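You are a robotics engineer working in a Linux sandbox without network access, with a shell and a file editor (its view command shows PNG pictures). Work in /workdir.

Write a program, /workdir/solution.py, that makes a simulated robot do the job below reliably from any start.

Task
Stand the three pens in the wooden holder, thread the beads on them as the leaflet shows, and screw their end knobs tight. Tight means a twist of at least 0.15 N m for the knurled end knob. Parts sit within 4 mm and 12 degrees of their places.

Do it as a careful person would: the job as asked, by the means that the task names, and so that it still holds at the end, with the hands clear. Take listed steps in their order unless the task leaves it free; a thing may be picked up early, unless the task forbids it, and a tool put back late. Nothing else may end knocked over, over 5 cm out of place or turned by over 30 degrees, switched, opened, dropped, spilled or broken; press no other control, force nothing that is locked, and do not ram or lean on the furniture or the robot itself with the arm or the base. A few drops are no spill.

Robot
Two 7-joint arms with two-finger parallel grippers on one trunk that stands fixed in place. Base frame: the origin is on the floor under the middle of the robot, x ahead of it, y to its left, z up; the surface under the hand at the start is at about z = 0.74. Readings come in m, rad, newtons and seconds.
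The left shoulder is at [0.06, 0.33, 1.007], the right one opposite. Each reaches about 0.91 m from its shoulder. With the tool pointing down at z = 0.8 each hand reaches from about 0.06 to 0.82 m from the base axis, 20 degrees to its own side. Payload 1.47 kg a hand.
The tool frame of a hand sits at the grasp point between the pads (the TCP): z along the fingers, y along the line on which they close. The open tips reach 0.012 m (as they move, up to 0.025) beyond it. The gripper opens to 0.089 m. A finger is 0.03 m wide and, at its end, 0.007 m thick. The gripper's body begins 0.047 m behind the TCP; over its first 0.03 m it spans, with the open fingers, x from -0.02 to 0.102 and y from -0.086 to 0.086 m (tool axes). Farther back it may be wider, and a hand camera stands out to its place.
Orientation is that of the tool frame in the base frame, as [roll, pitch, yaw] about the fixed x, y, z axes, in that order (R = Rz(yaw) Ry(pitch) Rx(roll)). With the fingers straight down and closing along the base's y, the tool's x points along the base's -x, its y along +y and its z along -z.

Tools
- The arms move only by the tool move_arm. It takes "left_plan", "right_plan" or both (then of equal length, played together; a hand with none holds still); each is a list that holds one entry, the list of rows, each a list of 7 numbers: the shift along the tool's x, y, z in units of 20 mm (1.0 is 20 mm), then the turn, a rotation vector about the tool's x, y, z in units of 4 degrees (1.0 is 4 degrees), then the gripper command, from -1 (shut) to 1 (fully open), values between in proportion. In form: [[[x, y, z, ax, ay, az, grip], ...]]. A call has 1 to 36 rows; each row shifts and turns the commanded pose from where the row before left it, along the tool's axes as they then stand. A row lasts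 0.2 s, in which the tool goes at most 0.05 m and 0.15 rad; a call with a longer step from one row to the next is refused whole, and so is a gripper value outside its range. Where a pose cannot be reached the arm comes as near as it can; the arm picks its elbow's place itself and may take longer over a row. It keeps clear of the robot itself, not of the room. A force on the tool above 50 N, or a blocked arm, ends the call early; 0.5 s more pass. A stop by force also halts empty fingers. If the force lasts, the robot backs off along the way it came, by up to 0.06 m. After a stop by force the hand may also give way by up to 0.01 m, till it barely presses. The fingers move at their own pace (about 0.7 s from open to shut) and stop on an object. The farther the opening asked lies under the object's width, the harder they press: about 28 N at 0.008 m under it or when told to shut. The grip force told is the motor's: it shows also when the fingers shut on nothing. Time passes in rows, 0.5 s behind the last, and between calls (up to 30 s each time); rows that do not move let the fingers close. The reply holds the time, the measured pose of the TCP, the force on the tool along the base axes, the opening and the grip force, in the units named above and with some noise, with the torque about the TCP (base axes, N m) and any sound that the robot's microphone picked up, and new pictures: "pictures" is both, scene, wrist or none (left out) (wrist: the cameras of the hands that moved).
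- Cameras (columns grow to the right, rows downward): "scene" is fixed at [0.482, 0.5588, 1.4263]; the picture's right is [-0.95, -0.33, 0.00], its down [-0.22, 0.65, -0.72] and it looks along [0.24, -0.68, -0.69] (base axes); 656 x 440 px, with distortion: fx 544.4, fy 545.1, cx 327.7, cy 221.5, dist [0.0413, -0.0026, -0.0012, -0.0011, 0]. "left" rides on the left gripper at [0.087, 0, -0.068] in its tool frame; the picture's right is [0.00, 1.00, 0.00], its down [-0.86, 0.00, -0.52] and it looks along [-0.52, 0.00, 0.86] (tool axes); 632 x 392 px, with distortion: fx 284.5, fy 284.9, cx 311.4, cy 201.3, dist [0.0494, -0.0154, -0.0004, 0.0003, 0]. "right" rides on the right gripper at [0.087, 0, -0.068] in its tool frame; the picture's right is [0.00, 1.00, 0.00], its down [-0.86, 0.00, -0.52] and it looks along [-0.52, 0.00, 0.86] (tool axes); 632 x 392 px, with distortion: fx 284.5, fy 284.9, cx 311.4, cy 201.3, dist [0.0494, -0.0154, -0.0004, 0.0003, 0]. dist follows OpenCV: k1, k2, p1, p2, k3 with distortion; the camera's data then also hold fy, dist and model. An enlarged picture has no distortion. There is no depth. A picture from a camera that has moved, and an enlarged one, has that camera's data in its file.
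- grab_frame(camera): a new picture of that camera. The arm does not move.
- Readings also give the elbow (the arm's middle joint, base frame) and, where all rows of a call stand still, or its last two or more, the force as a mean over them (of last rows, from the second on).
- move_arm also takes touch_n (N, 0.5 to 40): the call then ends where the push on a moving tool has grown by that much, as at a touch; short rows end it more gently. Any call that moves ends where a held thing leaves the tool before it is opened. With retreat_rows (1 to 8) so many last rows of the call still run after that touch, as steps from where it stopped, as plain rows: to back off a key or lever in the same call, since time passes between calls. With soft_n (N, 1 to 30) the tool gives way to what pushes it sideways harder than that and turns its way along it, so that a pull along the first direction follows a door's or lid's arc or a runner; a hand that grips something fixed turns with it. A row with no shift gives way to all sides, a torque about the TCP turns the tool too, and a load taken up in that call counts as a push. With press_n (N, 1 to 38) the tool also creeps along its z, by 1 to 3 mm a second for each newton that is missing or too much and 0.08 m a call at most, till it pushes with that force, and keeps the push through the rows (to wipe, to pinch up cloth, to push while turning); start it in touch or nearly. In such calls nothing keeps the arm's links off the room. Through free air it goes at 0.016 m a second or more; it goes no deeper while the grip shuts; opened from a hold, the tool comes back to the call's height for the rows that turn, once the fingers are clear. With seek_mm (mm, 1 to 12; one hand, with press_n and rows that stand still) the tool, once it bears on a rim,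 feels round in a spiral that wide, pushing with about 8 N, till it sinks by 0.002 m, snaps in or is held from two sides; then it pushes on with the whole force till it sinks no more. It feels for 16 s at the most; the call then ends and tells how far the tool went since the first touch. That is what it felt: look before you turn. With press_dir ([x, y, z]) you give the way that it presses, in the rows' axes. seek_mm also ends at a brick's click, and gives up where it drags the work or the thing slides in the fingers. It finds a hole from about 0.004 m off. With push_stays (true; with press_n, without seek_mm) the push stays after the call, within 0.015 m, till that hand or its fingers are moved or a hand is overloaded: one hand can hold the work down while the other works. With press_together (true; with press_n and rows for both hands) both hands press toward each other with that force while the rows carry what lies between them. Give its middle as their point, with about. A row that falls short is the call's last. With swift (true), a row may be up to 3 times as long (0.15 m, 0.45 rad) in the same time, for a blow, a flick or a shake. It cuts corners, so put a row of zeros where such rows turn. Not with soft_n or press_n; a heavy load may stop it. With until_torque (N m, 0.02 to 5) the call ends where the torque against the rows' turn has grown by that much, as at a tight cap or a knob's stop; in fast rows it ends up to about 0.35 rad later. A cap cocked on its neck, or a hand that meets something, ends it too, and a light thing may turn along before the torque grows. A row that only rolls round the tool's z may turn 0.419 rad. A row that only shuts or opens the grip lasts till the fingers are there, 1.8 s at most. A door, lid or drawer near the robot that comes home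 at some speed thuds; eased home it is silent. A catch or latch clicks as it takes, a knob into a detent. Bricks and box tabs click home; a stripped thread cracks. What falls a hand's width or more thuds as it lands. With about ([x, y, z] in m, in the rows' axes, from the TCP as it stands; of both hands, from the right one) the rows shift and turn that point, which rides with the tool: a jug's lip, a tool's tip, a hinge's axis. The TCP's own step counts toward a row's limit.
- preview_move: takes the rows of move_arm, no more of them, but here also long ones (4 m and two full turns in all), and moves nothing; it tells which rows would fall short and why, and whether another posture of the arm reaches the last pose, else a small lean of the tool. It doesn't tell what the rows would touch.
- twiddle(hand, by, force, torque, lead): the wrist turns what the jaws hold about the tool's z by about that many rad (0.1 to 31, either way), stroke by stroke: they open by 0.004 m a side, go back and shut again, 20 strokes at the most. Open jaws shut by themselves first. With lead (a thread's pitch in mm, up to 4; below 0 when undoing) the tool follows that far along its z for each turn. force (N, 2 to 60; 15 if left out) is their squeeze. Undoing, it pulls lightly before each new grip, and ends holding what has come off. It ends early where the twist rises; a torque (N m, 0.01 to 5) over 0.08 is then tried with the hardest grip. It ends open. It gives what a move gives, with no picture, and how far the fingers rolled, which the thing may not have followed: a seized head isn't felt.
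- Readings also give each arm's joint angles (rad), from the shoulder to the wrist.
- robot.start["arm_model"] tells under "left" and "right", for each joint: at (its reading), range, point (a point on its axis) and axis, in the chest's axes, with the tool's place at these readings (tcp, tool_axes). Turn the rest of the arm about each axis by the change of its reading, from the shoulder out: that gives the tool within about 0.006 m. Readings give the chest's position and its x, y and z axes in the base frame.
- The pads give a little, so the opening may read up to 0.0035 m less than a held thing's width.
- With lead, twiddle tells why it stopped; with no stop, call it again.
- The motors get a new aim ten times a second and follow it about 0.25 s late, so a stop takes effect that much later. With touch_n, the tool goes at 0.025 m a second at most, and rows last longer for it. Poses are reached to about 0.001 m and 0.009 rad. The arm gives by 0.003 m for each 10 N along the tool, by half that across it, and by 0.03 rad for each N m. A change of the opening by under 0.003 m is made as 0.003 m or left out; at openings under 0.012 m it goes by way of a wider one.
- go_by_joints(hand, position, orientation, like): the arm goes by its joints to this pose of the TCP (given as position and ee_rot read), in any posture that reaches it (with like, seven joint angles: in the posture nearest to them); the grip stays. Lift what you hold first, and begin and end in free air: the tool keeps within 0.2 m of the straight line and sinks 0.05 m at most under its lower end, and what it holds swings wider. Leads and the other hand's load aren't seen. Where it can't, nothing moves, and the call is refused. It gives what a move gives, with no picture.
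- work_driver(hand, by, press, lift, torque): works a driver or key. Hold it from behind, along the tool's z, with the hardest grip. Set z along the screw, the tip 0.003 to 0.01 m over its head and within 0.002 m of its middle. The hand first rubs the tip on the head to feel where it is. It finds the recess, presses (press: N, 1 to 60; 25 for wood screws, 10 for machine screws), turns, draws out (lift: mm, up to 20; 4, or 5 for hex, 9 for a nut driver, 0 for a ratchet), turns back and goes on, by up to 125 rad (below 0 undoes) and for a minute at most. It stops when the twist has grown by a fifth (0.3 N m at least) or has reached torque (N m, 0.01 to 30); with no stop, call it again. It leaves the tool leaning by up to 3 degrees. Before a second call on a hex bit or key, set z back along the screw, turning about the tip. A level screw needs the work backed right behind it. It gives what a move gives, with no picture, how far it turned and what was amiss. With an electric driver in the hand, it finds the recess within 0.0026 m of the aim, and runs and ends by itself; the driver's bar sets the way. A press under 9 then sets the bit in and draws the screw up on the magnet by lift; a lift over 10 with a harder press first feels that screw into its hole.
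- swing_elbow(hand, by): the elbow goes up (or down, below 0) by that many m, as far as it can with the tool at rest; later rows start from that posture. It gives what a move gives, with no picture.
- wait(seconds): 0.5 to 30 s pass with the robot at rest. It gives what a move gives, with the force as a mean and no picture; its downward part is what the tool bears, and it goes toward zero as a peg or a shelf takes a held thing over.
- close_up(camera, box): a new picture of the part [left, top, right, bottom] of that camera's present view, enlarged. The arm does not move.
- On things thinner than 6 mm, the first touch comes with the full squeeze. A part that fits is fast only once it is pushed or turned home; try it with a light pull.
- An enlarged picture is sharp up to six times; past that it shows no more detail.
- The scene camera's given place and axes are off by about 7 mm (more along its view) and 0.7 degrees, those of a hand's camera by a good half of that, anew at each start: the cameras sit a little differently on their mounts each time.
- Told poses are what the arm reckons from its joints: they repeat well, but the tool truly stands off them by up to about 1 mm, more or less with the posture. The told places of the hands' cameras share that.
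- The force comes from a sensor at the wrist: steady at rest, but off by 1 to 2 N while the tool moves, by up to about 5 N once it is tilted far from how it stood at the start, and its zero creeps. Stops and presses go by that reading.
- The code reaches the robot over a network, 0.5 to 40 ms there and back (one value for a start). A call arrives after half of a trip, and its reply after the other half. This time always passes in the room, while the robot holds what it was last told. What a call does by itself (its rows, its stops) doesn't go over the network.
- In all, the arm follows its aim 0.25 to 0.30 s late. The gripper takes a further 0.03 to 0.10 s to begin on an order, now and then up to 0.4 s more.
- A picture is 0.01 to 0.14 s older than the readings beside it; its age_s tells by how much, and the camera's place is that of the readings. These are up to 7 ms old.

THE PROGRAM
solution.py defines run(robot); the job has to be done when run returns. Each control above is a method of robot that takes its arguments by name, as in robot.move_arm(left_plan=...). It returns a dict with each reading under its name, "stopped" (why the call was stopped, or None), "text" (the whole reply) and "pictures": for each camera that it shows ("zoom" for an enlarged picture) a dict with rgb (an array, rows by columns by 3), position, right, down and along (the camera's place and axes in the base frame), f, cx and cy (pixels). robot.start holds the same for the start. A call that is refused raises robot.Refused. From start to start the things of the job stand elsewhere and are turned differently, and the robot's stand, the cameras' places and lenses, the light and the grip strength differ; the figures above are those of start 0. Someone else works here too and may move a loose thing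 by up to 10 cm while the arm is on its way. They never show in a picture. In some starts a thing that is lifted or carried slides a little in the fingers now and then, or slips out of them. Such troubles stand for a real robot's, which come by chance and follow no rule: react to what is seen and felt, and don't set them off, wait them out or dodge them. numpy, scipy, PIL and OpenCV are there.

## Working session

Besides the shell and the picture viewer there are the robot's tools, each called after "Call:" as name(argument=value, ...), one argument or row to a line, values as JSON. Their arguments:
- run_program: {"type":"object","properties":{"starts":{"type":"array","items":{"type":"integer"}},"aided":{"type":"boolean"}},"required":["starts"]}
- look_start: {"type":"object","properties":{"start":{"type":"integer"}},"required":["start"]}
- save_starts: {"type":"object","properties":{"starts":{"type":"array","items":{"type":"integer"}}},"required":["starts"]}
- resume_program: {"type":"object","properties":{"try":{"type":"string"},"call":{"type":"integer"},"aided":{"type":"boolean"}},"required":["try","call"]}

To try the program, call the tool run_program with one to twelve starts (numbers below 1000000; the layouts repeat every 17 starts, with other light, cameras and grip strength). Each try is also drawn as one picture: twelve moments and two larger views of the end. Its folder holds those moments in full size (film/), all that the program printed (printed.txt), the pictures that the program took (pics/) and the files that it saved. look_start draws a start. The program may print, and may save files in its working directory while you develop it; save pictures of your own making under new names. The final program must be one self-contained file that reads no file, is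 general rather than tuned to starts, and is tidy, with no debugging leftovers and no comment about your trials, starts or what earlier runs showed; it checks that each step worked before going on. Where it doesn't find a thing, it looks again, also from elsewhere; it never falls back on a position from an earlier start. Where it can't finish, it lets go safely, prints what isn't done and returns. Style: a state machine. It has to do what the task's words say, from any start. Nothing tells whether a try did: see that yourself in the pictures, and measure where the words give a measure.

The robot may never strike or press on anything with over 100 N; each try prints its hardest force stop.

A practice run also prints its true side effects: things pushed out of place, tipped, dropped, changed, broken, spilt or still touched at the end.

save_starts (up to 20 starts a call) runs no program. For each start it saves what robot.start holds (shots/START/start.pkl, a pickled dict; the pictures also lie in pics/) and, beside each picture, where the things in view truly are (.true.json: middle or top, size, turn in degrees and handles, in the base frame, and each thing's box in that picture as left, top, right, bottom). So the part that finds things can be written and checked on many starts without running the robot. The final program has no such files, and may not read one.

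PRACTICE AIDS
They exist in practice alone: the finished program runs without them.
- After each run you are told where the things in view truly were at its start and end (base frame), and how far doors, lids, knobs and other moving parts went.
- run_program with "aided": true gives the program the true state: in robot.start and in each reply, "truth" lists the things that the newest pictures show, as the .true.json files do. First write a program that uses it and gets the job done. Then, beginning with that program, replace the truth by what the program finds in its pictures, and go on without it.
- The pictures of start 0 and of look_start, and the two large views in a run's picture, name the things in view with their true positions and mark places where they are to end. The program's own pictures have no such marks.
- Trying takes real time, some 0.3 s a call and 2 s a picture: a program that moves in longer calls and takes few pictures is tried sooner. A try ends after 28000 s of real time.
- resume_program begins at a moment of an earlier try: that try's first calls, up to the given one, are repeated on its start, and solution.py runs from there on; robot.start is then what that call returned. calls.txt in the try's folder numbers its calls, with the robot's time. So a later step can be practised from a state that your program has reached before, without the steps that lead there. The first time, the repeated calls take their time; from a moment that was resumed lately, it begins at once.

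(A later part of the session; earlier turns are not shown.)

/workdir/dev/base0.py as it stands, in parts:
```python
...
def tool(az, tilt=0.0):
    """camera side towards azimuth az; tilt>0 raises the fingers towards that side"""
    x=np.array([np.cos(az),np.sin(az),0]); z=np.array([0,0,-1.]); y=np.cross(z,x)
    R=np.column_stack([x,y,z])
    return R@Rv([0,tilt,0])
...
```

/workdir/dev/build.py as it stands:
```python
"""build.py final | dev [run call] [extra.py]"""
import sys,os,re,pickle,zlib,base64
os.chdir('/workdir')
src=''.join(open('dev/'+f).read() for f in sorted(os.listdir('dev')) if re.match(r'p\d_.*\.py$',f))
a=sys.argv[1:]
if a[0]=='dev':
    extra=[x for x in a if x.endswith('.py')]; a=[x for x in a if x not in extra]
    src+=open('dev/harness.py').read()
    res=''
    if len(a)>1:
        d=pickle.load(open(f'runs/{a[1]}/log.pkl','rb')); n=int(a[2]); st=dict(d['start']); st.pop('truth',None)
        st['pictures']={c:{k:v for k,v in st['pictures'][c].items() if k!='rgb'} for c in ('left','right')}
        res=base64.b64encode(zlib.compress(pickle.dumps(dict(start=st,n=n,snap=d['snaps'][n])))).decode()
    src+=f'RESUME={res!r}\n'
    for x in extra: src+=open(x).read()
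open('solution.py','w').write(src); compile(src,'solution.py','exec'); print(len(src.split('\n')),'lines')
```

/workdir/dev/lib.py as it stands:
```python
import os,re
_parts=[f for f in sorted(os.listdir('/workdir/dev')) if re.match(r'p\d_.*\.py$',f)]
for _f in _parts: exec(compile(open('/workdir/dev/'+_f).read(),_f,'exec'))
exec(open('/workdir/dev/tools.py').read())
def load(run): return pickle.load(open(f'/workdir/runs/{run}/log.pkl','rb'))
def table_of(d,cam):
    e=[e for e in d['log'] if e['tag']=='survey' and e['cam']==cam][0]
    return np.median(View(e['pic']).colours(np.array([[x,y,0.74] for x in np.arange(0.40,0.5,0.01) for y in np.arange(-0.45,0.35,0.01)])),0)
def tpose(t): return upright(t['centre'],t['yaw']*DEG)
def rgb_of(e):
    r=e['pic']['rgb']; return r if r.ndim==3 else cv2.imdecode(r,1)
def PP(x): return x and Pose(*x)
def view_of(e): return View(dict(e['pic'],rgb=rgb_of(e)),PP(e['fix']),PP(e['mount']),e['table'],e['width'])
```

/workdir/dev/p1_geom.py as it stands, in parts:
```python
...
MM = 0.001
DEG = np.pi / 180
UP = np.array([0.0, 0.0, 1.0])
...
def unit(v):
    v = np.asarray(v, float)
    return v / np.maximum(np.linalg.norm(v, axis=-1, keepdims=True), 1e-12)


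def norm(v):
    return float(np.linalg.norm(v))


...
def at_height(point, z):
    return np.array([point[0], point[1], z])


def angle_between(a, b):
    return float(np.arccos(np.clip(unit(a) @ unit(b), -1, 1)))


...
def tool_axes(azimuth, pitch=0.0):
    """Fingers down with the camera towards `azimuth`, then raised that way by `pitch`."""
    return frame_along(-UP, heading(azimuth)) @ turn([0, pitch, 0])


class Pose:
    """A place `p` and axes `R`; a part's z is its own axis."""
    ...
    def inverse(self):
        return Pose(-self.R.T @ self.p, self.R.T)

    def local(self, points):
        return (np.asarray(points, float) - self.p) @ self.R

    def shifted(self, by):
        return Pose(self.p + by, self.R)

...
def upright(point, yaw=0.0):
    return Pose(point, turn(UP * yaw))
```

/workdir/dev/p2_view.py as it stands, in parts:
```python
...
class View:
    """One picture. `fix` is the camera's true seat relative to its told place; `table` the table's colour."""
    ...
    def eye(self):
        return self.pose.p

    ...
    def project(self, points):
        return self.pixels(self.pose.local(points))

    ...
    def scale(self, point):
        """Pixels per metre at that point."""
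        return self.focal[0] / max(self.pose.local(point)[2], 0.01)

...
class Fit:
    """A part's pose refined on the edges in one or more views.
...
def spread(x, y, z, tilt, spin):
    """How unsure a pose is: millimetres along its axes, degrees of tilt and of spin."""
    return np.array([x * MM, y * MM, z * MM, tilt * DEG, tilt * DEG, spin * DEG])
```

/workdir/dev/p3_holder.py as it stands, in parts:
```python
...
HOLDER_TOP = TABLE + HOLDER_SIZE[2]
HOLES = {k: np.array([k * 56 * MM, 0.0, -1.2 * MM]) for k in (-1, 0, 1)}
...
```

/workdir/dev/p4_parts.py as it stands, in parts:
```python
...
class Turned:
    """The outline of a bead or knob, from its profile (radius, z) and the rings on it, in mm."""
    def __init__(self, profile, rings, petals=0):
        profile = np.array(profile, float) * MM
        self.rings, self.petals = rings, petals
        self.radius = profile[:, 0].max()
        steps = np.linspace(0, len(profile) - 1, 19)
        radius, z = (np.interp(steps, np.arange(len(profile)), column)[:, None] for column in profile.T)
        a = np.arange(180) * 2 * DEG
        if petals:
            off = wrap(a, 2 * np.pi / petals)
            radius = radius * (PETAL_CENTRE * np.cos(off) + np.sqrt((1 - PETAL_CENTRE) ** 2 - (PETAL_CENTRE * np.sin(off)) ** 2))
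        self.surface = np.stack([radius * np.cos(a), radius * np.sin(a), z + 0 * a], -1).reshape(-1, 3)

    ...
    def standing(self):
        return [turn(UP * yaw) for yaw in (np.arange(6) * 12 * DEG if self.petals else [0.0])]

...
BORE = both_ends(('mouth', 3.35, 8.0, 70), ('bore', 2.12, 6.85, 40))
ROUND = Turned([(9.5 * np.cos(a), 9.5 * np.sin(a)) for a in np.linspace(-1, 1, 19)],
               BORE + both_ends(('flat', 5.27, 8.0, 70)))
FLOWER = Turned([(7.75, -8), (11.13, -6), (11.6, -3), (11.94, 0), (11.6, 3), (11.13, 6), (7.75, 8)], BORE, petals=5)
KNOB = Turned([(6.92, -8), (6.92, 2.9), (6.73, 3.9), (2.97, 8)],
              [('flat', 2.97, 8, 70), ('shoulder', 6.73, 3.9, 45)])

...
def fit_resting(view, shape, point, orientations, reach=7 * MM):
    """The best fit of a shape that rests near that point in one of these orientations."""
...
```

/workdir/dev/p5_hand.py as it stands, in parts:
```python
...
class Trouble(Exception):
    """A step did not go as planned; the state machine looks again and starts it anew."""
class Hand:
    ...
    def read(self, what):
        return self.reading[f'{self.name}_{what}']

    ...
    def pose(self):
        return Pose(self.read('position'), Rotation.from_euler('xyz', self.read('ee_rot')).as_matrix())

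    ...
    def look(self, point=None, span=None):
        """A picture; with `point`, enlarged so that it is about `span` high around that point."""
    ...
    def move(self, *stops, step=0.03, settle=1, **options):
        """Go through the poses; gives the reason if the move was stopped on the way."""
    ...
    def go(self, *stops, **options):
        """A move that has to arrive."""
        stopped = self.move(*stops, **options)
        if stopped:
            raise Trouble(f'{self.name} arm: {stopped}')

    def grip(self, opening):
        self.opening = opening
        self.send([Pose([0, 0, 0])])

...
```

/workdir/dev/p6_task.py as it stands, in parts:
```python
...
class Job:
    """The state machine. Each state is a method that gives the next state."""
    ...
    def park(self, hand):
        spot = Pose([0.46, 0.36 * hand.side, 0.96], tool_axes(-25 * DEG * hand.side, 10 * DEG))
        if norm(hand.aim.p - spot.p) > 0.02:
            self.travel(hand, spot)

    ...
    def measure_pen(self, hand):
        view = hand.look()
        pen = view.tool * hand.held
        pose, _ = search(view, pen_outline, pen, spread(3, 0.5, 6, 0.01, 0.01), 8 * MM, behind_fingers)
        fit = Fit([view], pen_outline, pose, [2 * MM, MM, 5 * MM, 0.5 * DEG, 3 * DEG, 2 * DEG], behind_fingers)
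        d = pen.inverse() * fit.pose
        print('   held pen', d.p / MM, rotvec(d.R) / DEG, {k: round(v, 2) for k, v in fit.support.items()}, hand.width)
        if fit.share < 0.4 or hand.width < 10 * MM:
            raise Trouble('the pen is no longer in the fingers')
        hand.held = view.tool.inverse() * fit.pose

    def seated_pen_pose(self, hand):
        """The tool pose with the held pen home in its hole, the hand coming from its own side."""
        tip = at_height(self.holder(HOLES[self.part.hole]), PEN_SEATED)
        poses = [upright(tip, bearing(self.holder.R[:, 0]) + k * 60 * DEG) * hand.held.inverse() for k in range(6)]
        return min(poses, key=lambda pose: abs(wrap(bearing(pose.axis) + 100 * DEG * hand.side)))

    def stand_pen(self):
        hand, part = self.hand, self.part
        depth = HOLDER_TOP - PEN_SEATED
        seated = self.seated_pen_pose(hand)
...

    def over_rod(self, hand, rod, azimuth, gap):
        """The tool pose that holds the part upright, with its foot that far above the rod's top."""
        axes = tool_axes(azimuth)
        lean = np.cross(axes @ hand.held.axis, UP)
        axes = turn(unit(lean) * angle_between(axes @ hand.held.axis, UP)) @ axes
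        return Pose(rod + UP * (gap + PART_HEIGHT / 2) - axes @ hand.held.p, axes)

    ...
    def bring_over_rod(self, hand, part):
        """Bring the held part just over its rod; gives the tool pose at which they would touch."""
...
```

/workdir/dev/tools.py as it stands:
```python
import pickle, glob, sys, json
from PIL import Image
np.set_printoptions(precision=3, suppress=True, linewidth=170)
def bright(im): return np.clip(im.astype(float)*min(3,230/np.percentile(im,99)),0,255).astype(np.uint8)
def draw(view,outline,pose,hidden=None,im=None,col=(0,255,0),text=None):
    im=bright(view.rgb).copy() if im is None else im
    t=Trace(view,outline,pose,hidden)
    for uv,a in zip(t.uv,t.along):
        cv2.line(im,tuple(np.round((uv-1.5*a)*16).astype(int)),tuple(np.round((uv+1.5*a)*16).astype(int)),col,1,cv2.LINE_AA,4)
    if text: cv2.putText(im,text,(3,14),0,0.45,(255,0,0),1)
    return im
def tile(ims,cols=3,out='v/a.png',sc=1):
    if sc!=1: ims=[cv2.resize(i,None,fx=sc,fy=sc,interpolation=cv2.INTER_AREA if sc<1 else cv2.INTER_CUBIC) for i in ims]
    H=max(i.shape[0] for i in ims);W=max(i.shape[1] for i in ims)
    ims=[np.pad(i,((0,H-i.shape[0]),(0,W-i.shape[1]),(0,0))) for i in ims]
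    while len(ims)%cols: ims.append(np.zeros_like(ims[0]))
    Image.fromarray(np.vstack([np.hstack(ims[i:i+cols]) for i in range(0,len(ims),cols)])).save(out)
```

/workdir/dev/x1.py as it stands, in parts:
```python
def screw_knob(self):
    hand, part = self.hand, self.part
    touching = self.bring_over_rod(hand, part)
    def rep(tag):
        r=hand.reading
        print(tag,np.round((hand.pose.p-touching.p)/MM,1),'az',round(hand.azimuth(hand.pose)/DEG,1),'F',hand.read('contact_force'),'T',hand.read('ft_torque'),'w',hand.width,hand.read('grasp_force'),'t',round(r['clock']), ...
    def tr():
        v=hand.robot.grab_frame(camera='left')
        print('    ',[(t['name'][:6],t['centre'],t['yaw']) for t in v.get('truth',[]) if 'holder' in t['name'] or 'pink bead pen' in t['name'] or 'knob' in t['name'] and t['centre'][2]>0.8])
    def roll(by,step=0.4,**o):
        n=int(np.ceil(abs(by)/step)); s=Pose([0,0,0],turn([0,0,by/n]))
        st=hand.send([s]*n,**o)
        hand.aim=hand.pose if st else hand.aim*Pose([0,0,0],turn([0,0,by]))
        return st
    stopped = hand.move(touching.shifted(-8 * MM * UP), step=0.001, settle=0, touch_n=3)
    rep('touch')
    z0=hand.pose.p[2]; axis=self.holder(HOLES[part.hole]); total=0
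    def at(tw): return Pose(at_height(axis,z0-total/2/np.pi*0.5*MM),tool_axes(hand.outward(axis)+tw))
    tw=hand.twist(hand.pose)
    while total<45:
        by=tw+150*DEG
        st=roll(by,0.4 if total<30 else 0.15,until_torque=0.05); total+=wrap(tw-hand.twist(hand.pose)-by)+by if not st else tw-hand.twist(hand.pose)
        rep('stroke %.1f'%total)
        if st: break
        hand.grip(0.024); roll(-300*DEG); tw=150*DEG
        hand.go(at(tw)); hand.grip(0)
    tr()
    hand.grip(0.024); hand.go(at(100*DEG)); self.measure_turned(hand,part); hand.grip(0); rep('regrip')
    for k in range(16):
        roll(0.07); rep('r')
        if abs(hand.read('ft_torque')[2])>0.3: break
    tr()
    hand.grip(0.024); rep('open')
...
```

```bash
cd /workdir && cat > dev/t6.py <<'E'
exec(open('/workdir/dev/lib.py').read())
from scipy.optimize import minimize
FIX=pickle.load(open('dev/fix.pkl','rb'))
D=[]
for run in ('010_start0','010_start46'):
  d=load(run)
  for e in d['log']:
    if 'knob' in e['tag']:
        v=View(e['pic'],Pose(*FIX[run,e['cam']]),table=table_of(d,e['cam']),opening=0.04)
        T=[t for t in e['truth'] if 'knob' in t['name']]
        t=min(T,key=lambda t:norm(v.project(t['centre'])-v.size/2))
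        if v.scale(t['centre'])>4000: D.append((v,fit_resting(v,KNOB,np.array(t['centre']),KNOB.standing()).pose))
for run in ('013_start4','014_start4','016_start4'):
  d=load(run)
  for e in d['log']:
    if 'knob' in (e['part'] or '') and ('refit' in e['tag'] or 'measure_t' in e['tag']):
        v=view_of(e); P=v.tool*PP(e['held']) if 'measure' in e['tag'] else PP(e['pose'])
        D.append((v,fit_resting(v,KNOB,P.p,KNOB.standing()).pose))
def mk(x):
    return Turned([(x[0]-x[5],-8),(x[0],-8+x[5]),(x[0],x[1]),(x[2],x[3]),(x[4],8)],[('flat',x[4],8,70),('shoulder',x[2],x[3],45)])
def fit(v,S,p): return Fit([v],S,upright(p.p),spread(2,2,2,0.1,0.01),behind_fingers,reaches=(9,5,3,2))
def cost(x):
    S=mk(x); F=[fit(v,S,p) for v,p in D]
    zs=[f.pose.p[2]-0.7523 for f in F if f.pose.p[2]<0.77]
    return np.mean([1-f.share for f in F])+0.05*abs(np.mean(zs))/MM
x0=np.array([6.92,2.9,6.73,3.9,2.97,0.2]); print(cost(x0))
r=minimize(cost,x0,method='Nelder-Mead',options=dict(maxfev=200,initial_simplex=np.vstack([x0,x0+0.15*np.eye(6)]))); print(r.x,r.fun)
S=mk(r.x); ims=[]
for v,p in D:
    f=fit(v,S,p); print({str(k):round(x,2) for k,x in f.support.items()},f.pose.p/MM,v.tool.local(f.pose.p)/MM, v.tool.local(fit(v,KNOB,p).pose.p)/MM)
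    c=v.project(f.pose.p).astype(int); ims.append(draw(v,S,f.pose,behind_fingers)[max(c[1]-140,0):c[1]+140,c[0]-120:c[0]+120])
tile(ims[:12],4,sc=1.5)
E
time python dev/t6.py
```

```text
0.33203768857799376
[6.909 2.824 6.705 4.077 2.953 0.488] 0.26471768566928966
{'rim': 0.7, 'shoulder': 0.78, 'flat': 0.98} [644.693 209.27  752.137] [41.921 -0.434 79.971] [41.732 -0.424 80.57 ]
{'rim': 0.77, 'shoulder': 0.62, 'flat': 0.98} [652.102 153.487 752.272] [42.272 -0.112 79.011] [42.277 -0.112 79.019]
{'rim': 0.76, 'shoulder': 0.84, 'flat': 0.94} [654.099 195.913 751.678] [42.758  0.105 77.259] [42.381  0.108 78.186]
{'rim': 0.78, 'shoulder': 0.69, 'flat': 0.93} [651.194 140.019 752.136] [42.203 -0.388 77.055] [41.81  -0.404 78.035]
{'rim': 0.64, 'shoulder': 0.66, 'flat': 0.95} [548.04  230.753 752.651] [ 1.463  0.261 45.228] [ 1.415  0.285 45.298]
{'rim': 0.67, 'shoulder': 0.59, 'flat': 0.95} [548.144 230.625 752.919] [ 1.679 -0.228 16.269] [ 1.849 -0.247 16.139]
{'rim': 0.81, 'shoulder': 0.65, 'flat': 0.88} [319.418 -43.065 920.153] [ 0.748  0.131 16.983] [-0.368  0.194 18.024]
{'rim': 0.86, 'shoulder': 0.69, 'flat': 0.87} [319.073 -43.17  920.331] [ 0.76   0.143 16.977] [-0.395  0.197 18.052]
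{'rim': 0.96, 'shoulder': 0.82, 'flat': 0.37} [372.44   -7.391 891.783] [ 0.475  0.145 17.412] [-0.591  0.166 18.326]
{'rim': 0.81, 'shoulder': 0.6, 'flat': 0.77} [371.629  -8.313 891.499] [ 0.296  0.037 17.367] [-1.309  0.015 18.925]
{'rim': 0.69, 'shoulder': 0.49, 'flat': 0.6} [370.981  -7.003 890.914] [ 1.153  0.745 16.565] [ 0.911  0.798 16.801]
{'rim': 0.68, 'shoulder': 0.51, 'flat': 0.89} [371.081 -10.503 890.591] [-1.575  0.351 16.589] [-2.583  0.452 17.469]
{'rim': 0.68, 'shoulder': 0.53, 'flat': 0.9} [370.525  -9.385 890.426] [-0.427  0.251 16.242] [-1.681  0.214 17.409]
{'rim': 0.84, 'shoulder': 0.83, 'flat': 0.89} [319.473 -42.94  920.087] [ 0.68   0.151 17.048] [-0.395  0.198 18.048]
{'rim': 0.58, 'flat': 0.92} [371.467  -8.427 889.551] [-2.804  0.386 16.796] [-4.469  0.425 18.349]
{'rim': 0.63, 'flat': 0.58} [370.46   -5.52  886.841] [-2.03   0.247 16.894] [-3.472  0.338 18.221]
{'rim': 0.6, 'flat': 0.78} [371.167  -5.447 887.433] [-2.486 -0.134 16.476] [-3.511 -0.182 17.446]
real	0m32.820s
user	0m31.836s
sys	0m0.496s
```

View /workdir/v/a.png

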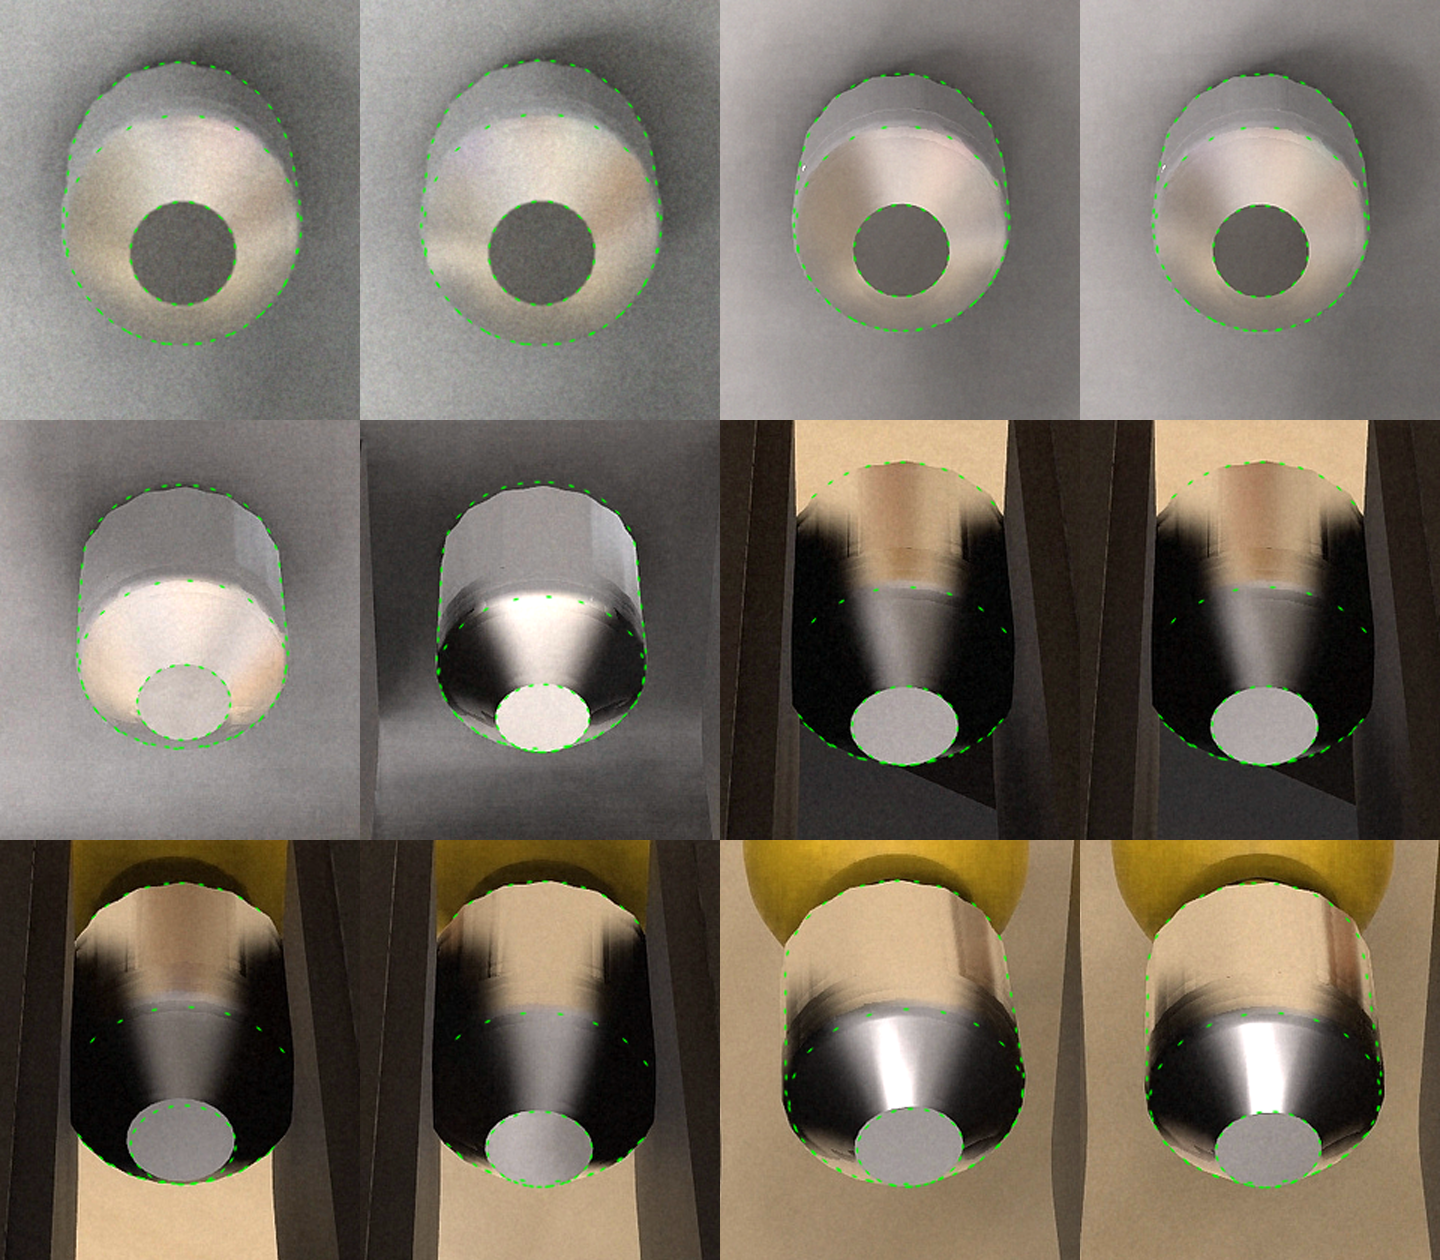

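```bash
cd /workdir && python - <<'E'
s=open('dev/p4_parts.py').read()
s=s.replace("""KNOB = Turned([(6.92, -8), (6.92, 2.9), (6.73, 3.9), (2.97, 8)],
              [('flat', 2.97, 8, 70), ('shoulder', 6.73, 3.9, 45)])""","""KNOB = Turned([(6.3, -8), (6.9, -7.4), (6.9, 2.85), (6.7, 4.05), (2.96, 8)],
              [('flat', 2.96, 8, 70), ('shoulder', 6.7, 4.05, 45)])""")
s=s.replace("steps = np.linspace(0, len(profile) - 1, 19)","steps = np.linspace(0, len(profile) - 1, 25)")
s=s.replace("np.linspace(-1, 1, 19)]","np.linspace(-1, 1, 25)]")
open('dev/p4_parts.py','w').write(s)
s=open('dev/p6_task.py').read()
old=s[s.index("        held = view.tool.inverse() * fit.pose\n        print('   held', held.p"):s.index("    def over_rod")]
new='''        if fit.share < 0.4 or hand.width < 10 * MM:
            raise Trouble(f'the {part.name} is no longer in the fingers')
        # One picture tells the direction well and the distance poorly, so the least slide is assumed.
        held = view.tool.inverse() * fit.pose
        ray = unit(held.p - view.tool.local(view.eye))
        slid = (held.p - hand.held.p) * [1, 0, 1]
        doubt = 1 / (1 + (0.3 + norm(np.cross(slid, ray)) / MM) ** 2)
        tilted = angle_between(held.axis, hand.held.axis) > 3.5 * DEG
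        new = Pose(held.p - doubt * (slid @ ray) * ray, held.R if tilted else hand.held.R)
        print('   held', new.p / MM, held.p / MM, hand.held.p / MM, held.axis, round(fit.share, 2), hand.width)
        hand.held = new

'''
s=s.replace(old,new)
open('dev/p6_task.py','w').write(s)
s=open('dev/x1.py').read()
s=s.replace("    touching = self.bring_over_rod(hand, part)\n","    hand.held=Pose([0.0008,0,0.0171],hand.held.R)\n    touching = self.bring_over_rod(hand, part)\n")
s=s.replace("    rep('touch')\n","    rep('touch')\n    if hand.pose.p[2]>touching.p[2]-2*MM: return None\n")
s=s.replace("hand.grip(0.024); roll(-300*DEG)","hand.grip(0.022); roll(-300*DEG)")
open('dev/x1.py','w').write(s)
E
python dev/build.py dev 013_start4 298 dev/x1.py
```

```text
1410 lines
```

Call:
resume_program(
  try="013_start4",
  call=298,
  aided=true,
)

```text
start 4: the program ran to its end; ended at 446 s after 7 calls; force stops 0; side effects: beading knob2 is still touched; picture: runs/018_start4/film.png
truly, at the start (base frame, m): wooden pen holder middle [0.662, 0.021, 0.761], turned 88.0 degrees; pink bead pen middle [0.65, 0.226, 0.758], turned -2.0 degrees; white round bead middle [0.637, -0.208, 0.752], turned -89.0 degrees; red flower bead middle [0.575, -0.118, 0.752], turned -89.0 degrees; yellow round bead middle [0.697, -0.253, 0.752], turned -89.0 degrees; teal bead pen middle [0.648, 0.17, 0.758], turned -2.0 degrees; orange round bead middle [0.577, -0.255, 0.752], turned -89.0 degrees; white flower bead middle [0.696, -0.162, 0.752], turned -89.0 degrees; blue round bead middle [0.635, -0.116, 0.752], turned -89.0 degrees; purple bead pen middle [0.652, 0.282, 0.758], turned -2.0 degrees; green round bead middle [0.576, -0.163, 0.752], turned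 -89.0 degrees; yellow flower bead middle [0.637, -0.255, 0.752], turned -89.0 degrees; pink round bead middle [0.695, -0.115, 0.752], turned -89.0 degrees; knurled end knob middle [0.55, 0.286, 0.752], turned 88.0 degrees; knurled end knob middle [0.548, 0.23, 0.752], turned 88.0 degrees; knurled end knob middle [0.546, 0.174, 0.752], turned 88.0 degrees
truly, at the end (base frame, m): wooden pen holder middle [0.42, 0.018, 0.761], turned 30.0 degrees; pink bead pen middle [0.372, -0.01, 0.816], turned -89.0 degrees; red flower bead middle [0.372, -0.009, 0.856], turned -56.0 degrees; yellow round bead middle [0.371, -0.008, 0.872], turned -48.0 degrees; white flower bead middle [0.418, 0.019, 0.856], turned -60.0 degrees; blue round bead middle [0.418, 0.019, 0.872], turned -69.0 degrees; yellow flower bead middle [0.467, 0.048, 0.856], turned -60.0 degrees; pink round bead middle [0.466, 0.049, 0.872], turned -69.0 degrees; knurled end knob middle [0.55, 0.286, 0.752], turned 88.0 degrees; knurled end knob middle [0.372, -0.008, 0.892], turned 125.0 degrees; knurled end knob middle [0.546, 0.174, 0.752], turned 88.0 degrees; folded pink t-shirt middle [0.578, -0.431, 0.771], turned -89.0 degrees; folded green t-shirt middle [0.586, -0.426, 0.75], turned -91.0 degrees; blue flower bead middle [0.576, -0.209, 0.752], turned -89.0 degrees; beige bead tray middle [0.636, -0.184, 0.746], turned -89.0 degrees; black round bead middle [0.636, -0.161, 0.752], turned -89.0 degrees
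== 299 screw_knob knob of the pink pen t=437
   holder moved 0.4469861378066063
   rod [-0.894  2.707  0.004] 0.87 {'top': 0.7, 'edge': 0.97, 'rod': 0.95}
   held [ 0.768  0.154 17.035] [ 0.9    0.149 16.89 ] [ 0.8  0.  17.1] [ 0.018 -0.005 -1.   ] 0.84 0.0139
   miss [ 0.738 -0.573  2.896]
   [call 305 move_arm stopped: stopped in row 6 (left hand): the force on the tool changed by as much as was asked; the commanded pose now lies on the row's line, as far along as the tool got]
touch [ 0.8 -0.5 -1.9] az 30.7 F [0.6, -0.5, 0.4] T [-0.06, 0.14, 0.0] w 0.0137 28.1 t 446 stopped in row 6 (left hand): the force on the tool changed 
margins {'left': (0.98, 'q4', 305, 'screw_knob'), 'right': (0.72, 'q4', 299, '')}
```

```bash
cut -c1-200 /workdir/runs/018_start4/printed.txt | head -22
```

```text
== 299 screw_knob knob of the pink pen t=437
   holder moved 0.4469861378066063
   rod [-0.894  2.707  0.004] 0.87 {'top': 0.7, 'edge': 0.97, 'rod': 0.95}
   held [ 0.768  0.154 17.035] [ 0.9    0.149 16.89 ] [ 0.8  0.  17.1] [ 0.018 -0.005 -1.   ] 0.84 0.0139
   miss [ 0.738 -0.573  2.896]
   [call 305 move_arm stopped: stopped in row 6 (left hand): the force on the tool changed by as much as was asked; the commanded pose now lies on the row's line, as far along as the tool got]
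touch [ 0.8 -0.5 -1.9] az 30.7 F [0.6, -0.5, 0.4] T [-0.06, 0.14, 0.0] w 0.0137 28.1 t 446 stopped in row 6 (left hand): the force on the tool changed 
margins {'left': (0.98, 'q4', 305, 'screw_knob'), 'right': (0.72, 'q4', 299, '')}
```

```bash
cd /workdir && sed -i 's/touching.p\[2\]-2\*MM: return/touching.p[2]-1.2*MM: return/' dev/x1.py && python dev/build.py dev 013_start4 298 dev/x1.py
```

```text
1410 lines
```

Call:
resume_program(
  try="013_start4",
  call=298,
  aided=true,
)

```text
start 4: the program ran to its end; ended at 551 s after 66 calls; force stops 0; side effects: none; picture: runs/019_start4/film.png
truly, at the start (base frame, m): wooden pen holder middle [0.662, 0.021, 0.761], turned 88.0 degrees; pink bead pen middle [0.65, 0.226, 0.758], turned -2.0 degrees; white round bead middle [0.637, -0.208, 0.752], turned -89.0 degrees; red flower bead middle [0.575, -0.118, 0.752], turned -89.0 degrees; yellow round bead middle [0.697, -0.253, 0.752], turned -89.0 degrees; teal bead pen middle [0.648, 0.17, 0.758], turned -2.0 degrees; orange round bead middle [0.577, -0.255, 0.752], turned -89.0 degrees; white flower bead middle [0.696, -0.162, 0.752], turned -89.0 degrees; blue round bead middle [0.635, -0.116, 0.752], turned -89.0 degrees; purple bead pen middle [0.652, 0.282, 0.758], turned -2.0 degrees; green round bead middle [0.576, -0.163, 0.752], turned -89.0 degrees; yellow flower bead middle [0.637, -0.255, 0.752], turned -89.0 degrees; pink round bead middle [0.695, -0.115, 0.752], turned -89.0 degrees; knurled end knob middle [0.55, 0.286, 0.752], turned 88.0 degrees; knurled end knob middle [0.548, 0.23, 0.752], turned 88.0 degrees; knurled end knob middle [0.546, 0.174, 0.752], turned 88.0 degrees
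truly, at the end (base frame, m): wooden pen holder middle [0.421, 0.013, 0.761], turned 25.0 degrees; pink bead pen middle [0.37, -0.011, 0.816], turned -98.0 degrees; white round bead middle [0.369, -0.011, 0.84], turned -69.0 degrees; red flower bead middle [0.369, -0.011, 0.856], turned -61.0 degrees; yellow round bead middle [0.369, -0.01, 0.872], turned -59.0 degrees; teal bead pen middle [0.419, 0.014, 0.816], turned -95.0 degrees; orange round bead middle [0.419, 0.014, 0.84], turned -68.0 degrees; white flower bead middle [0.419, 0.014, 0.856], turned -65.0 degrees; blue round bead middle [0.418, 0.015, 0.872], turned -74.0 degrees; purple bead pen middle [0.47, 0.039, 0.816], turned -95.0 degrees; green round bead middle [0.47, 0.04, 0.84], turned -73.0 degrees; yellow flower bead middle [0.47, 0.04, 0.856], turned -64.0 degrees; pink round bead middle [0.469, 0.041, 0.872], turned -73.0 degrees; knurled end knob middle [0.55, 0.286, 0.752], turned 88.0 degrees; knurled end knob middle [0.37, -0.01, 0.888], turned 104.0 degrees; knurled end knob middle [0.546, 0.174, 0.752], turned 88.0 degrees
197.5 F [0.7, 0.4, 0.1] T [0.14, 0.12, 0.01] w 0.0137 27.7 t 504 
stroke 35.4 [ 1.7 -1.8 -4.6] az -197.5 F [0.6, 0.1, 0.3] T [0.0, 0.08, 0.01] w 0.0139 27.5 t 520 
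   [call 341 move_arm stopped: stopped in row 16 (left hand): the torque grew by the amount asked; the commanded pose is now the measured one]
stroke 37.7 [ 1.6 -2.  -5.4] az -28.8 F [0.5, 0.3, 0.0] T [0.03, 0.11, 0.02] w 0.0137 27.8 t 532 stopped in row 16 (left hand): the torque grew by the amount
     [('wooden', [0.419, 0.018, 0.761], 30.0), ('pink b', [0.371, -0.011, 0.816], -96.0), ('knurle', [0.371, -0.011, 0.888], 142.0)]
   held [-0.921 -0.081 17.008] [-1.24  -0.071 17.35 ] [ 0.766  0.154 17.036] [ 0.017 -0.001 -1.   ] 0.74 0.0236
regrip [ 2.3 -1.6 -5.3] az 52.4 F [0.8, -0.3, 0.1] T [0.03, 0.12, 0.01] w 0.0139 27.6 t 538 
r [ 2.4 -1.6 -5.3] az 48.7 F [0.6, 0.5, 0.5] T [-0.06, 0.09, 0.04] w 0.0139 28.0 t 538 
r [ 2.3 -1.5 -5.3] az 44.6 F [0.4, 0.1, 0.4] T [0.01, 0.12, 0.04] w 0.0139 27.7 t 539 
r [ 2.5 -1.8 -5.3] az 40.5 F [0.4, 0.5, 0.4] T [0.01, 0.1, 0.05] w 0.0139 27.7 t 540 
r [ 2.5 -1.8 -5.3] az 36.5 F [0.9, 0.4, 0.6] T [0.01, 0.13, 0.05] w 0.0139 27.9 t 541 
r [ 2.4 -1.7 -5.3] az 32.8 F [0.9, 0.5, 0.3] T [0.0, 0.12, 0.05] w 0.0139 27.9 t 541 
r [ 2.5 -1.5 -5.3] az 28.5 F [0.5, 0.6, 0.0] T [-0.05, 0.08, 0.07] w 0.0139 28.1 t 542 
r [ 2.1 -1.7 -5.3] az 24.6 F [1.8, 0.9, 0.4] T [0.11, 0.04, 0.07] w 0.0139 28.3 t 543 
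r [ 2.1 -1.7 -5.3] az 20.5 F [1.6, 0.7, 0.3] T [-0.02, 0.14, 0.07] w 0.0139 28.0 t 544 
r [ 2.2 -1.6 -5.3] az 16.5 F [1.5, 0.9, 0.0] T [-0.03, 0.11, 0.07] w 0.0139 28.2 t 544 
r [ 2.4 -1.4 -5.3] az 12.6 F [1.2, 0.4, 0.3] T [0.03, 0.11, 0.09] w 0.0139 27.9 t 545 
r [ 2.4 -1.9 -5.3] az 8.7 F [0.8, 1.8, 0.7] T [0.09, 0.12, 0.09] w 0.0139 28.0 t 546 
r [ 2.2 -2.  -5.3] az 4.5 F [1.0, 0.2, 0.2] T [0.0, 0.12, 0.1] w 0.0139 28.1 t 547 
r [ 2.  -1.9 -5.2] az 0.6 F [0.4, 0.1, 0.4] T [0.08, 0.13, 0.1] w 0.0139 27.4 t 547 
r [ 1.6 -1.5 -5. ] az -3.4 F [0.1, 0.4, 0.0] T [0.06, 0.14, 0.1] w 0.0139 27.6 t 548 
r [ 1.5 -1.3 -4.9] az -7.6 F [0.4, 0.8, 0.3] T [0.09, 0.13, 0.1] w 0.0137 27.3 t 549 
r [ 1.5 -1.6 -4.7] az -11.4 F [0.2, 0.3, 0.4] T [0.0, 0.06, 0.1] w 0.0137 28.2 t 550 
     [('wooden', [0.421, 0.014, 0.761], 26.0), ('pink b', [0.37, -0.011, 0.817], -115.0), ('knurle', [0.37, -0.011, 0.888], 88.0)]
open [ 1.7 -1.9 -4.9] az -11.6 F [0.8, -0.2, 0.1] T [0.02, 0.12, 0.0] w 0.024 0.0 t 550 
margins {'left': (0.36, 'q7', 340, 'screw_knob'), 'right': (0.72, 'q4', 326, 'screw_knob')}
```

```bash
cut -c1-200 /workdir/runs/019_start4/printed.txt | head -24
```

```text
== 299 screw_knob knob of the pink pen t=437
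   holder moved 0.4469861378066063
   rod [-0.899  2.703  0.004] 0.86 {'top': 0.7, 'edge': 0.97, 'rod': 0.94}
   held [ 0.766  0.154 17.036] [ 0.888  0.15  16.904] [ 0.8  0.  17.1] [ 0.018 -0.005 -1.   ] 0.84 0.0139
   miss [ 0.741 -0.569  2.894]
   [call 305 move_arm stopped: stopped in row 8 (left hand): the force on the tool changed by as much as was asked; the commanded pose now lies on the row's line, as far along as the tool got]
touch [ 0.9 -0.8 -1.9] az 30.7 F [0.6, -0.1, 0.7] T [-0.02, 0.14, 0.0] w 0.0137 28.1 t 446 stopped in row 8 (left hand): the force on the tool changed 
stroke 4.0 [ 0.4 -0.4 -1.9] az -197.8 F [0.4, -1.1, 0.2] T [-0.13, 0.11, 0.01] w 0.0139 28.3 t 450 
stroke 9.2 [ 2.  -1.  -2.8] az -197.5 F [0.3, -0.1, 0.0] T [0.02, 0.12, 0.02] w 0.0137 28.1 t 461 
stroke 14.5 [ 1.5 -2.2 -2.5] az -197.7 F [0.9, 0.5, 0.4] T [0.12, 0.05, 0.0] w 0.0139 28.1 t 472 
stroke 19.7 [ 1.9 -1.3 -3.1] az -197.5 F [0.3, 0.9, 0.0] T [0.04, 0.07, 0.01] w 0.0137 28.6 t 483 
stroke 24.9 [ 1.7 -2.1 -3.9] az -197.5 F [0.7, 0.6, 0.2] T [0.08, 0.07, 0.02] w 0.0137 27.8 t 494 
stroke 30.2 [ 2.  -2.1 -3.9] az -197.5 F [0.7, 0.4, 0.1] T [0.14, 0.12, 0.01] w 0.0137 27.7 t 504 
stroke 35.4 [ 1.7 -1.8 -4.6] az -197.5 F [0.6, 0.1, 0.3] T [0.0, 0.08, 0.01] w 0.0139 27.5 t 520 
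   [call 341 move_arm stopped: stopped in row 16 (left hand): the torque grew by the amount asked; the commanded pose is now the measured one]
stroke 37.7 [ 1.6 -2.  -5.4] az -28.8 F [0.5, 0.3, 0.0] T [0.03, 0.11, 0.02] w 0.0137 27.8 t 532 stopped in row 16 (left hand): the torque grew by the amount
     [('wooden', [0.419, 0.018, 0.761], 30.0), ('pink b', [0.371, -0.011, 0.816], -96.0), ('knurle', [0.371, -0.011, 0.888], 142.0)]
   held [-0.921 -0.081 17.008] [-1.24  -0.071 17.35 ] [ 0.766  0.154 17.036] [ 0.017 -0.001 -1.   ] 0.74 0.0236
regrip [ 2.3 -1.6 -5.3] az 52.4 F [0.8, -0.3, 0.1] T [0.03, 0.12, 0.01] w 0.0139 27.6 t 538 
r [ 2.4 -1.6 -5.3] az 48.7 F [0.6, 0.5, 0.5] T [-0.06, 0.09, 0.04] w 0.0139 28.0 t 538 
r [ 2.3 -1.5 -5.3] az 44.6 F [0.4, 0.1, 0.4] T [0.01, 0.12, 0.04] w 0.0139 27.7 t 539 
r [ 2.5 -1.8 -5.3] az 40.5 F [0.4, 0.5, 0.4] T [0.01, 0.1, 0.05] w 0.0139 27.7 t 540 
r [ 2.5 -1.8 -5.3] az 36.5 F [0.9, 0.4, 0.6] T [0.01, 0.13, 0.05] w 0.0139 27.9 t 541 
r [ 2.4 -1.7 -5.3] az 32.8 F [0.9, 0.5, 0.3] T [0.0, 0.12, 0.05] w 0.0139 27.9 t 541 
```

```bash
cd /workdir && cat > dev/x2.py <<'E'
def survey(self):
    L,R=self.hands
    for hand in self.hands:
        hand.opening = 0.026
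        hand.go(Pose([0.44, 0.22 * hand.side, 1.0], tool_axes(-hand.side * 90 * DEG)))
    self.park(L); self.park(R)
    H=upright([0.42,0.02,HOLDER_TOP],22*DEG)
    for k in (-1,0,1):
        p=H(HOLES[k])
        ax=tool_axes(82*DEG,85*DEG)
        g=Pose(at_height(p,0.812)-ax[:,2]*0.016,ax)
        back=g*Pose([0,0,-0.06])
        if k==-1:
            print(R.move(Pose(back.p+[0,-0.08,0.06],tool_axes(82*DEG,30*DEG)),back))
        print(R.move(back,g,step=0.015),'R',R.read('joint angles'),R.read('elbow'),R.read('contact_force'))
        for az in (100,40,-20):
            T=Pose(at_height(p,0.906),tool_axes(az*DEG))
            if az==100: L.move(T.shifted(UP*0.04))
            print(L.move(T,step=0.015),'L',L.read('joint angles'),(L.pose.p-T.p)/MM,(R.pose.p-g.p)/MM,L.read('contact_force'),R.read('contact_force'))
            if k==0:
                L.robot.grab_frame(camera='scene'); R.look(); L.look()
        if k==1: return None
        L.move(T.shifted(UP*0.04)); R.move(back)
Job.survey=survey
E
python dev/build.py dev dev/x2.py; grep -A1 '   q \|seated' runs/012_start4/printed.txt | grep '   q \|seated' | cut -c1-60,200-330
```

```text
1397 lines
   q [-0.079, 0.271, 0.4, 2.573, 1.782, 1.192, -2.85]
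   seated None [ 0.124 -0.542 -0.149] [0.2, -0.2, 0.6] [-0.0
   q [-0.527, 0.433, 0.756, 2.456, 1.585, 1.044, -2.791]
   seated stopped in row 22 (left hand): the force on the to, -1.1, -1.4] [-0.461, 0.628, 0.675, 2.389, 1.564, 0.972, -2.915]
   q [-0.983, 0.894, 1.182, 2.351, 1.096, 0.635, -2.552]
   seated None [ 0.148  0.508 -0.648] [0.8, -0.4, 0.4] [-0.8
```

Call:
run_program(
  starts=[0],
  aided=true,
)

```text
start 0: the program ran to its end; ended at 61 s after 33 calls; force stops 0; side effects: pressed on wallx- with the arm or base; picture: runs/020_start0/film.png
truly, at the start (base frame, m): wooden pen holder middle [0.715, -0.034, 0.761], turned -165.0 degrees; pink bead pen middle [0.753, 0.167, 0.758], turned 8.0 degrees; white round bead middle [0.688, -0.26, 0.752], turned -95.0 degrees; red flower bead middle [0.636, -0.164, 0.752], turned -95.0 degrees; yellow round bead middle [0.744, -0.311, 0.752], turned -95.0 degrees; teal bead pen middle [0.761, 0.112, 0.758], turned 8.0 degrees; orange round bead middle [0.624, -0.301, 0.752], turned -95.0 degrees; white flower bead middle [0.752, -0.22, 0.752], turned -95.0 degrees; blue round bead middle [0.696, -0.169, 0.752], turned -95.0 degrees; purple bead pen middle [0.746, 0.223, 0.758], turned 8.0 degrees; green round bead middle [0.632, -0.209, 0.752], turned -95.0 degrees; yellow flower bead middle [0.684, -0.307, 0.752], turned -95.0 degrees; pink round bead middle [0.755, -0.174, 0.752], turned -95.0 degrees; knurled end knob middle [0.645, 0.209, 0.752], turned 98.0 degrees; knurled end knob middle [0.652, 0.154, 0.752], turned 98.0 degrees; knurled end knob middle [0.66, 0.098, 0.752], turned 98.0 degrees
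truly, at the end (base frame, m): wooden pen holder middle [0.715, -0.034, 0.761], turned -165.0 degrees; pink bead pen middle [0.753, 0.167, 0.758], turned 8.0 degrees; white round bead middle [0.688, -0.26, 0.752], turned -95.0 degrees; red flower bead middle [0.636, -0.164, 0.752], turned -95.0 degrees; yellow round bead middle [0.744, -0.311, 0.752], turned -95.0 degrees; teal bead pen middle [0.761, 0.112, 0.758], turned 8.0 degrees; orange round bead middle [0.624, -0.301, 0.752], turned -95.0 degrees; white flower bead middle [0.752, -0.22, 0.752], turned -95.0 degrees; blue round bead middle [0.696, -0.169, 0.752], turned -95.0 degrees; purple bead pen middle [0.746, 0.223, 0.758], turned 8.0 degrees; green round bead middle [0.632, -0.209, 0.752], turned -95.0 degrees; yellow flower bead middle [0.684, -0.307, 0.752], turned -95.0 degrees; pink round bead middle [0.755, -0.174, 0.752], turned -95.0 degrees; knurled end knob middle [0.645, 0.209, 0.752], turned 98.0 degrees; knurled end knob middle [0.652, 0.154, 0.752], turned 98.0 degrees; knurled end knob middle [0.66, 0.098, 0.752], turned 98.0 degrees
orearm on something outside); the commanded pose is now the measured one R [1.534, -0.838, -1.457, 2.916, -0.136, 0.152, -1.25] [0.1041, -0.546, 1.208] [-4.3, 3.7, 1.3]
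None L [0.14, 0.024, 0.686, 2.204, -0.021, 0.916, 2.583] [ 0.622 -1.022 -0.1  ] [  -2.159 -102.038   45.406] [0.3, -0.1, -0.2] [-4.3, 3.7, 1.3]
None L [0.138, 0.024, 0.688, 2.204, -0.019, 0.916, 1.536] [ 0.522 -1.222 -0.2  ] [  -2.159 -102.038   45.406] [0.0, 0.2, -0.2] [-4.3, 3.7, 1.3]
None L [0.136, 0.026, 0.689, 2.203, -0.019, 0.918, 0.492] [ 0.422 -1.322 -0.3  ] [  -2.159 -102.038   45.406] [0.2, 0.2, -0.1] [-4.3, 3.7, 1.3]
   [call 12 move_arm stopped: stopped in row 2 (right hand): the arm was blocked (forearm on something outside); the commanded pose is now the measured one]
   [call 13 move_arm stopped: stopped in row 2 (right hand): the arm was blocked (forearm on something outside); the commanded pose is now the measured one]
stopped in row 2 (right hand): the arm was blocked (forearm on something outside); the commanded pose is now the measured one R [1.644, -0.855, -1.559, 2.885, -0.124, 0.075, -1.286] [0.128, -0.5459, 1.1999] [-3.8, 0.0, 0.2]
None L [0.12, 0.105, 0.602, 2.124, -0.07, 0.934, 2.505] [-0.6  0.1 -0.7] [ -39.482 -116.616   39.506] [0.0, -0.1, 0.6] [-3.8, 0.0, 0.2]
None L [0.079, 0.11, 0.648, 2.119, -0.08, 0.939, 1.47] [-0.4 -0.2 -0.3] [ -39.482 -116.616   39.506] [0.3, 0.1, 0.1] [-3.8, 0.0, 0.2]
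None L [0.031, 0.113, 0.698, 2.119, -0.093, 0.939, 0.435] [-0.6 -0.5 -0.2] [ -39.482 -116.616   39.506] [0.3, -0.4, 0.2] [-3.8, 0.0, 0.2]
   [call 28 move_arm stopped: stopped in row 2 (right hand): the arm was blocked; the commanded pose is now the measured one]
   [call 29 move_arm stopped: stopped in row 3 (right hand): the arm was blocked; the commanded pose is now the measured one]
stopped in row 3 (right hand): the arm was blocked; the commanded pose is now the measured one R [1.791, -0.948, -1.696, 2.841, -0.126, -0.014, -1.347] [0.164, -0.555, 1.172] [-4.4, 0.3, 0.8]
None L [0.138, 0.197, 0.503, 2.007, -0.113, 0.965, 2.44] [-0.922 -0.278  0.6  ] [ -79.604 -117.694   33.506] [0.3, -0.2, 0.1] [-4.4, 0.3, 0.8]
None L [0.058, 0.206, 0.586, 2.007, -0.134, 0.965, 1.412] [-0.822 -0.778  1.1  ] [ -79.604 -117.694   33.506] [0.0, 0.2, 0.1] [-4.4, 0.3, 0.8]
None L [-0.096, 0.229, 0.752, 2.011, -0.192, 0.97, 0.403] [-1.022 -0.078  1.   ] [ -79.604 -117.694   33.506] [0.0, 0.0, 0.2] [-4.4, 0.3, 0.8]
margins {'left': (0.47, 'q7', 8, 'survey'), 'right': (0.23, 'q4', 5, 'survey')}
```

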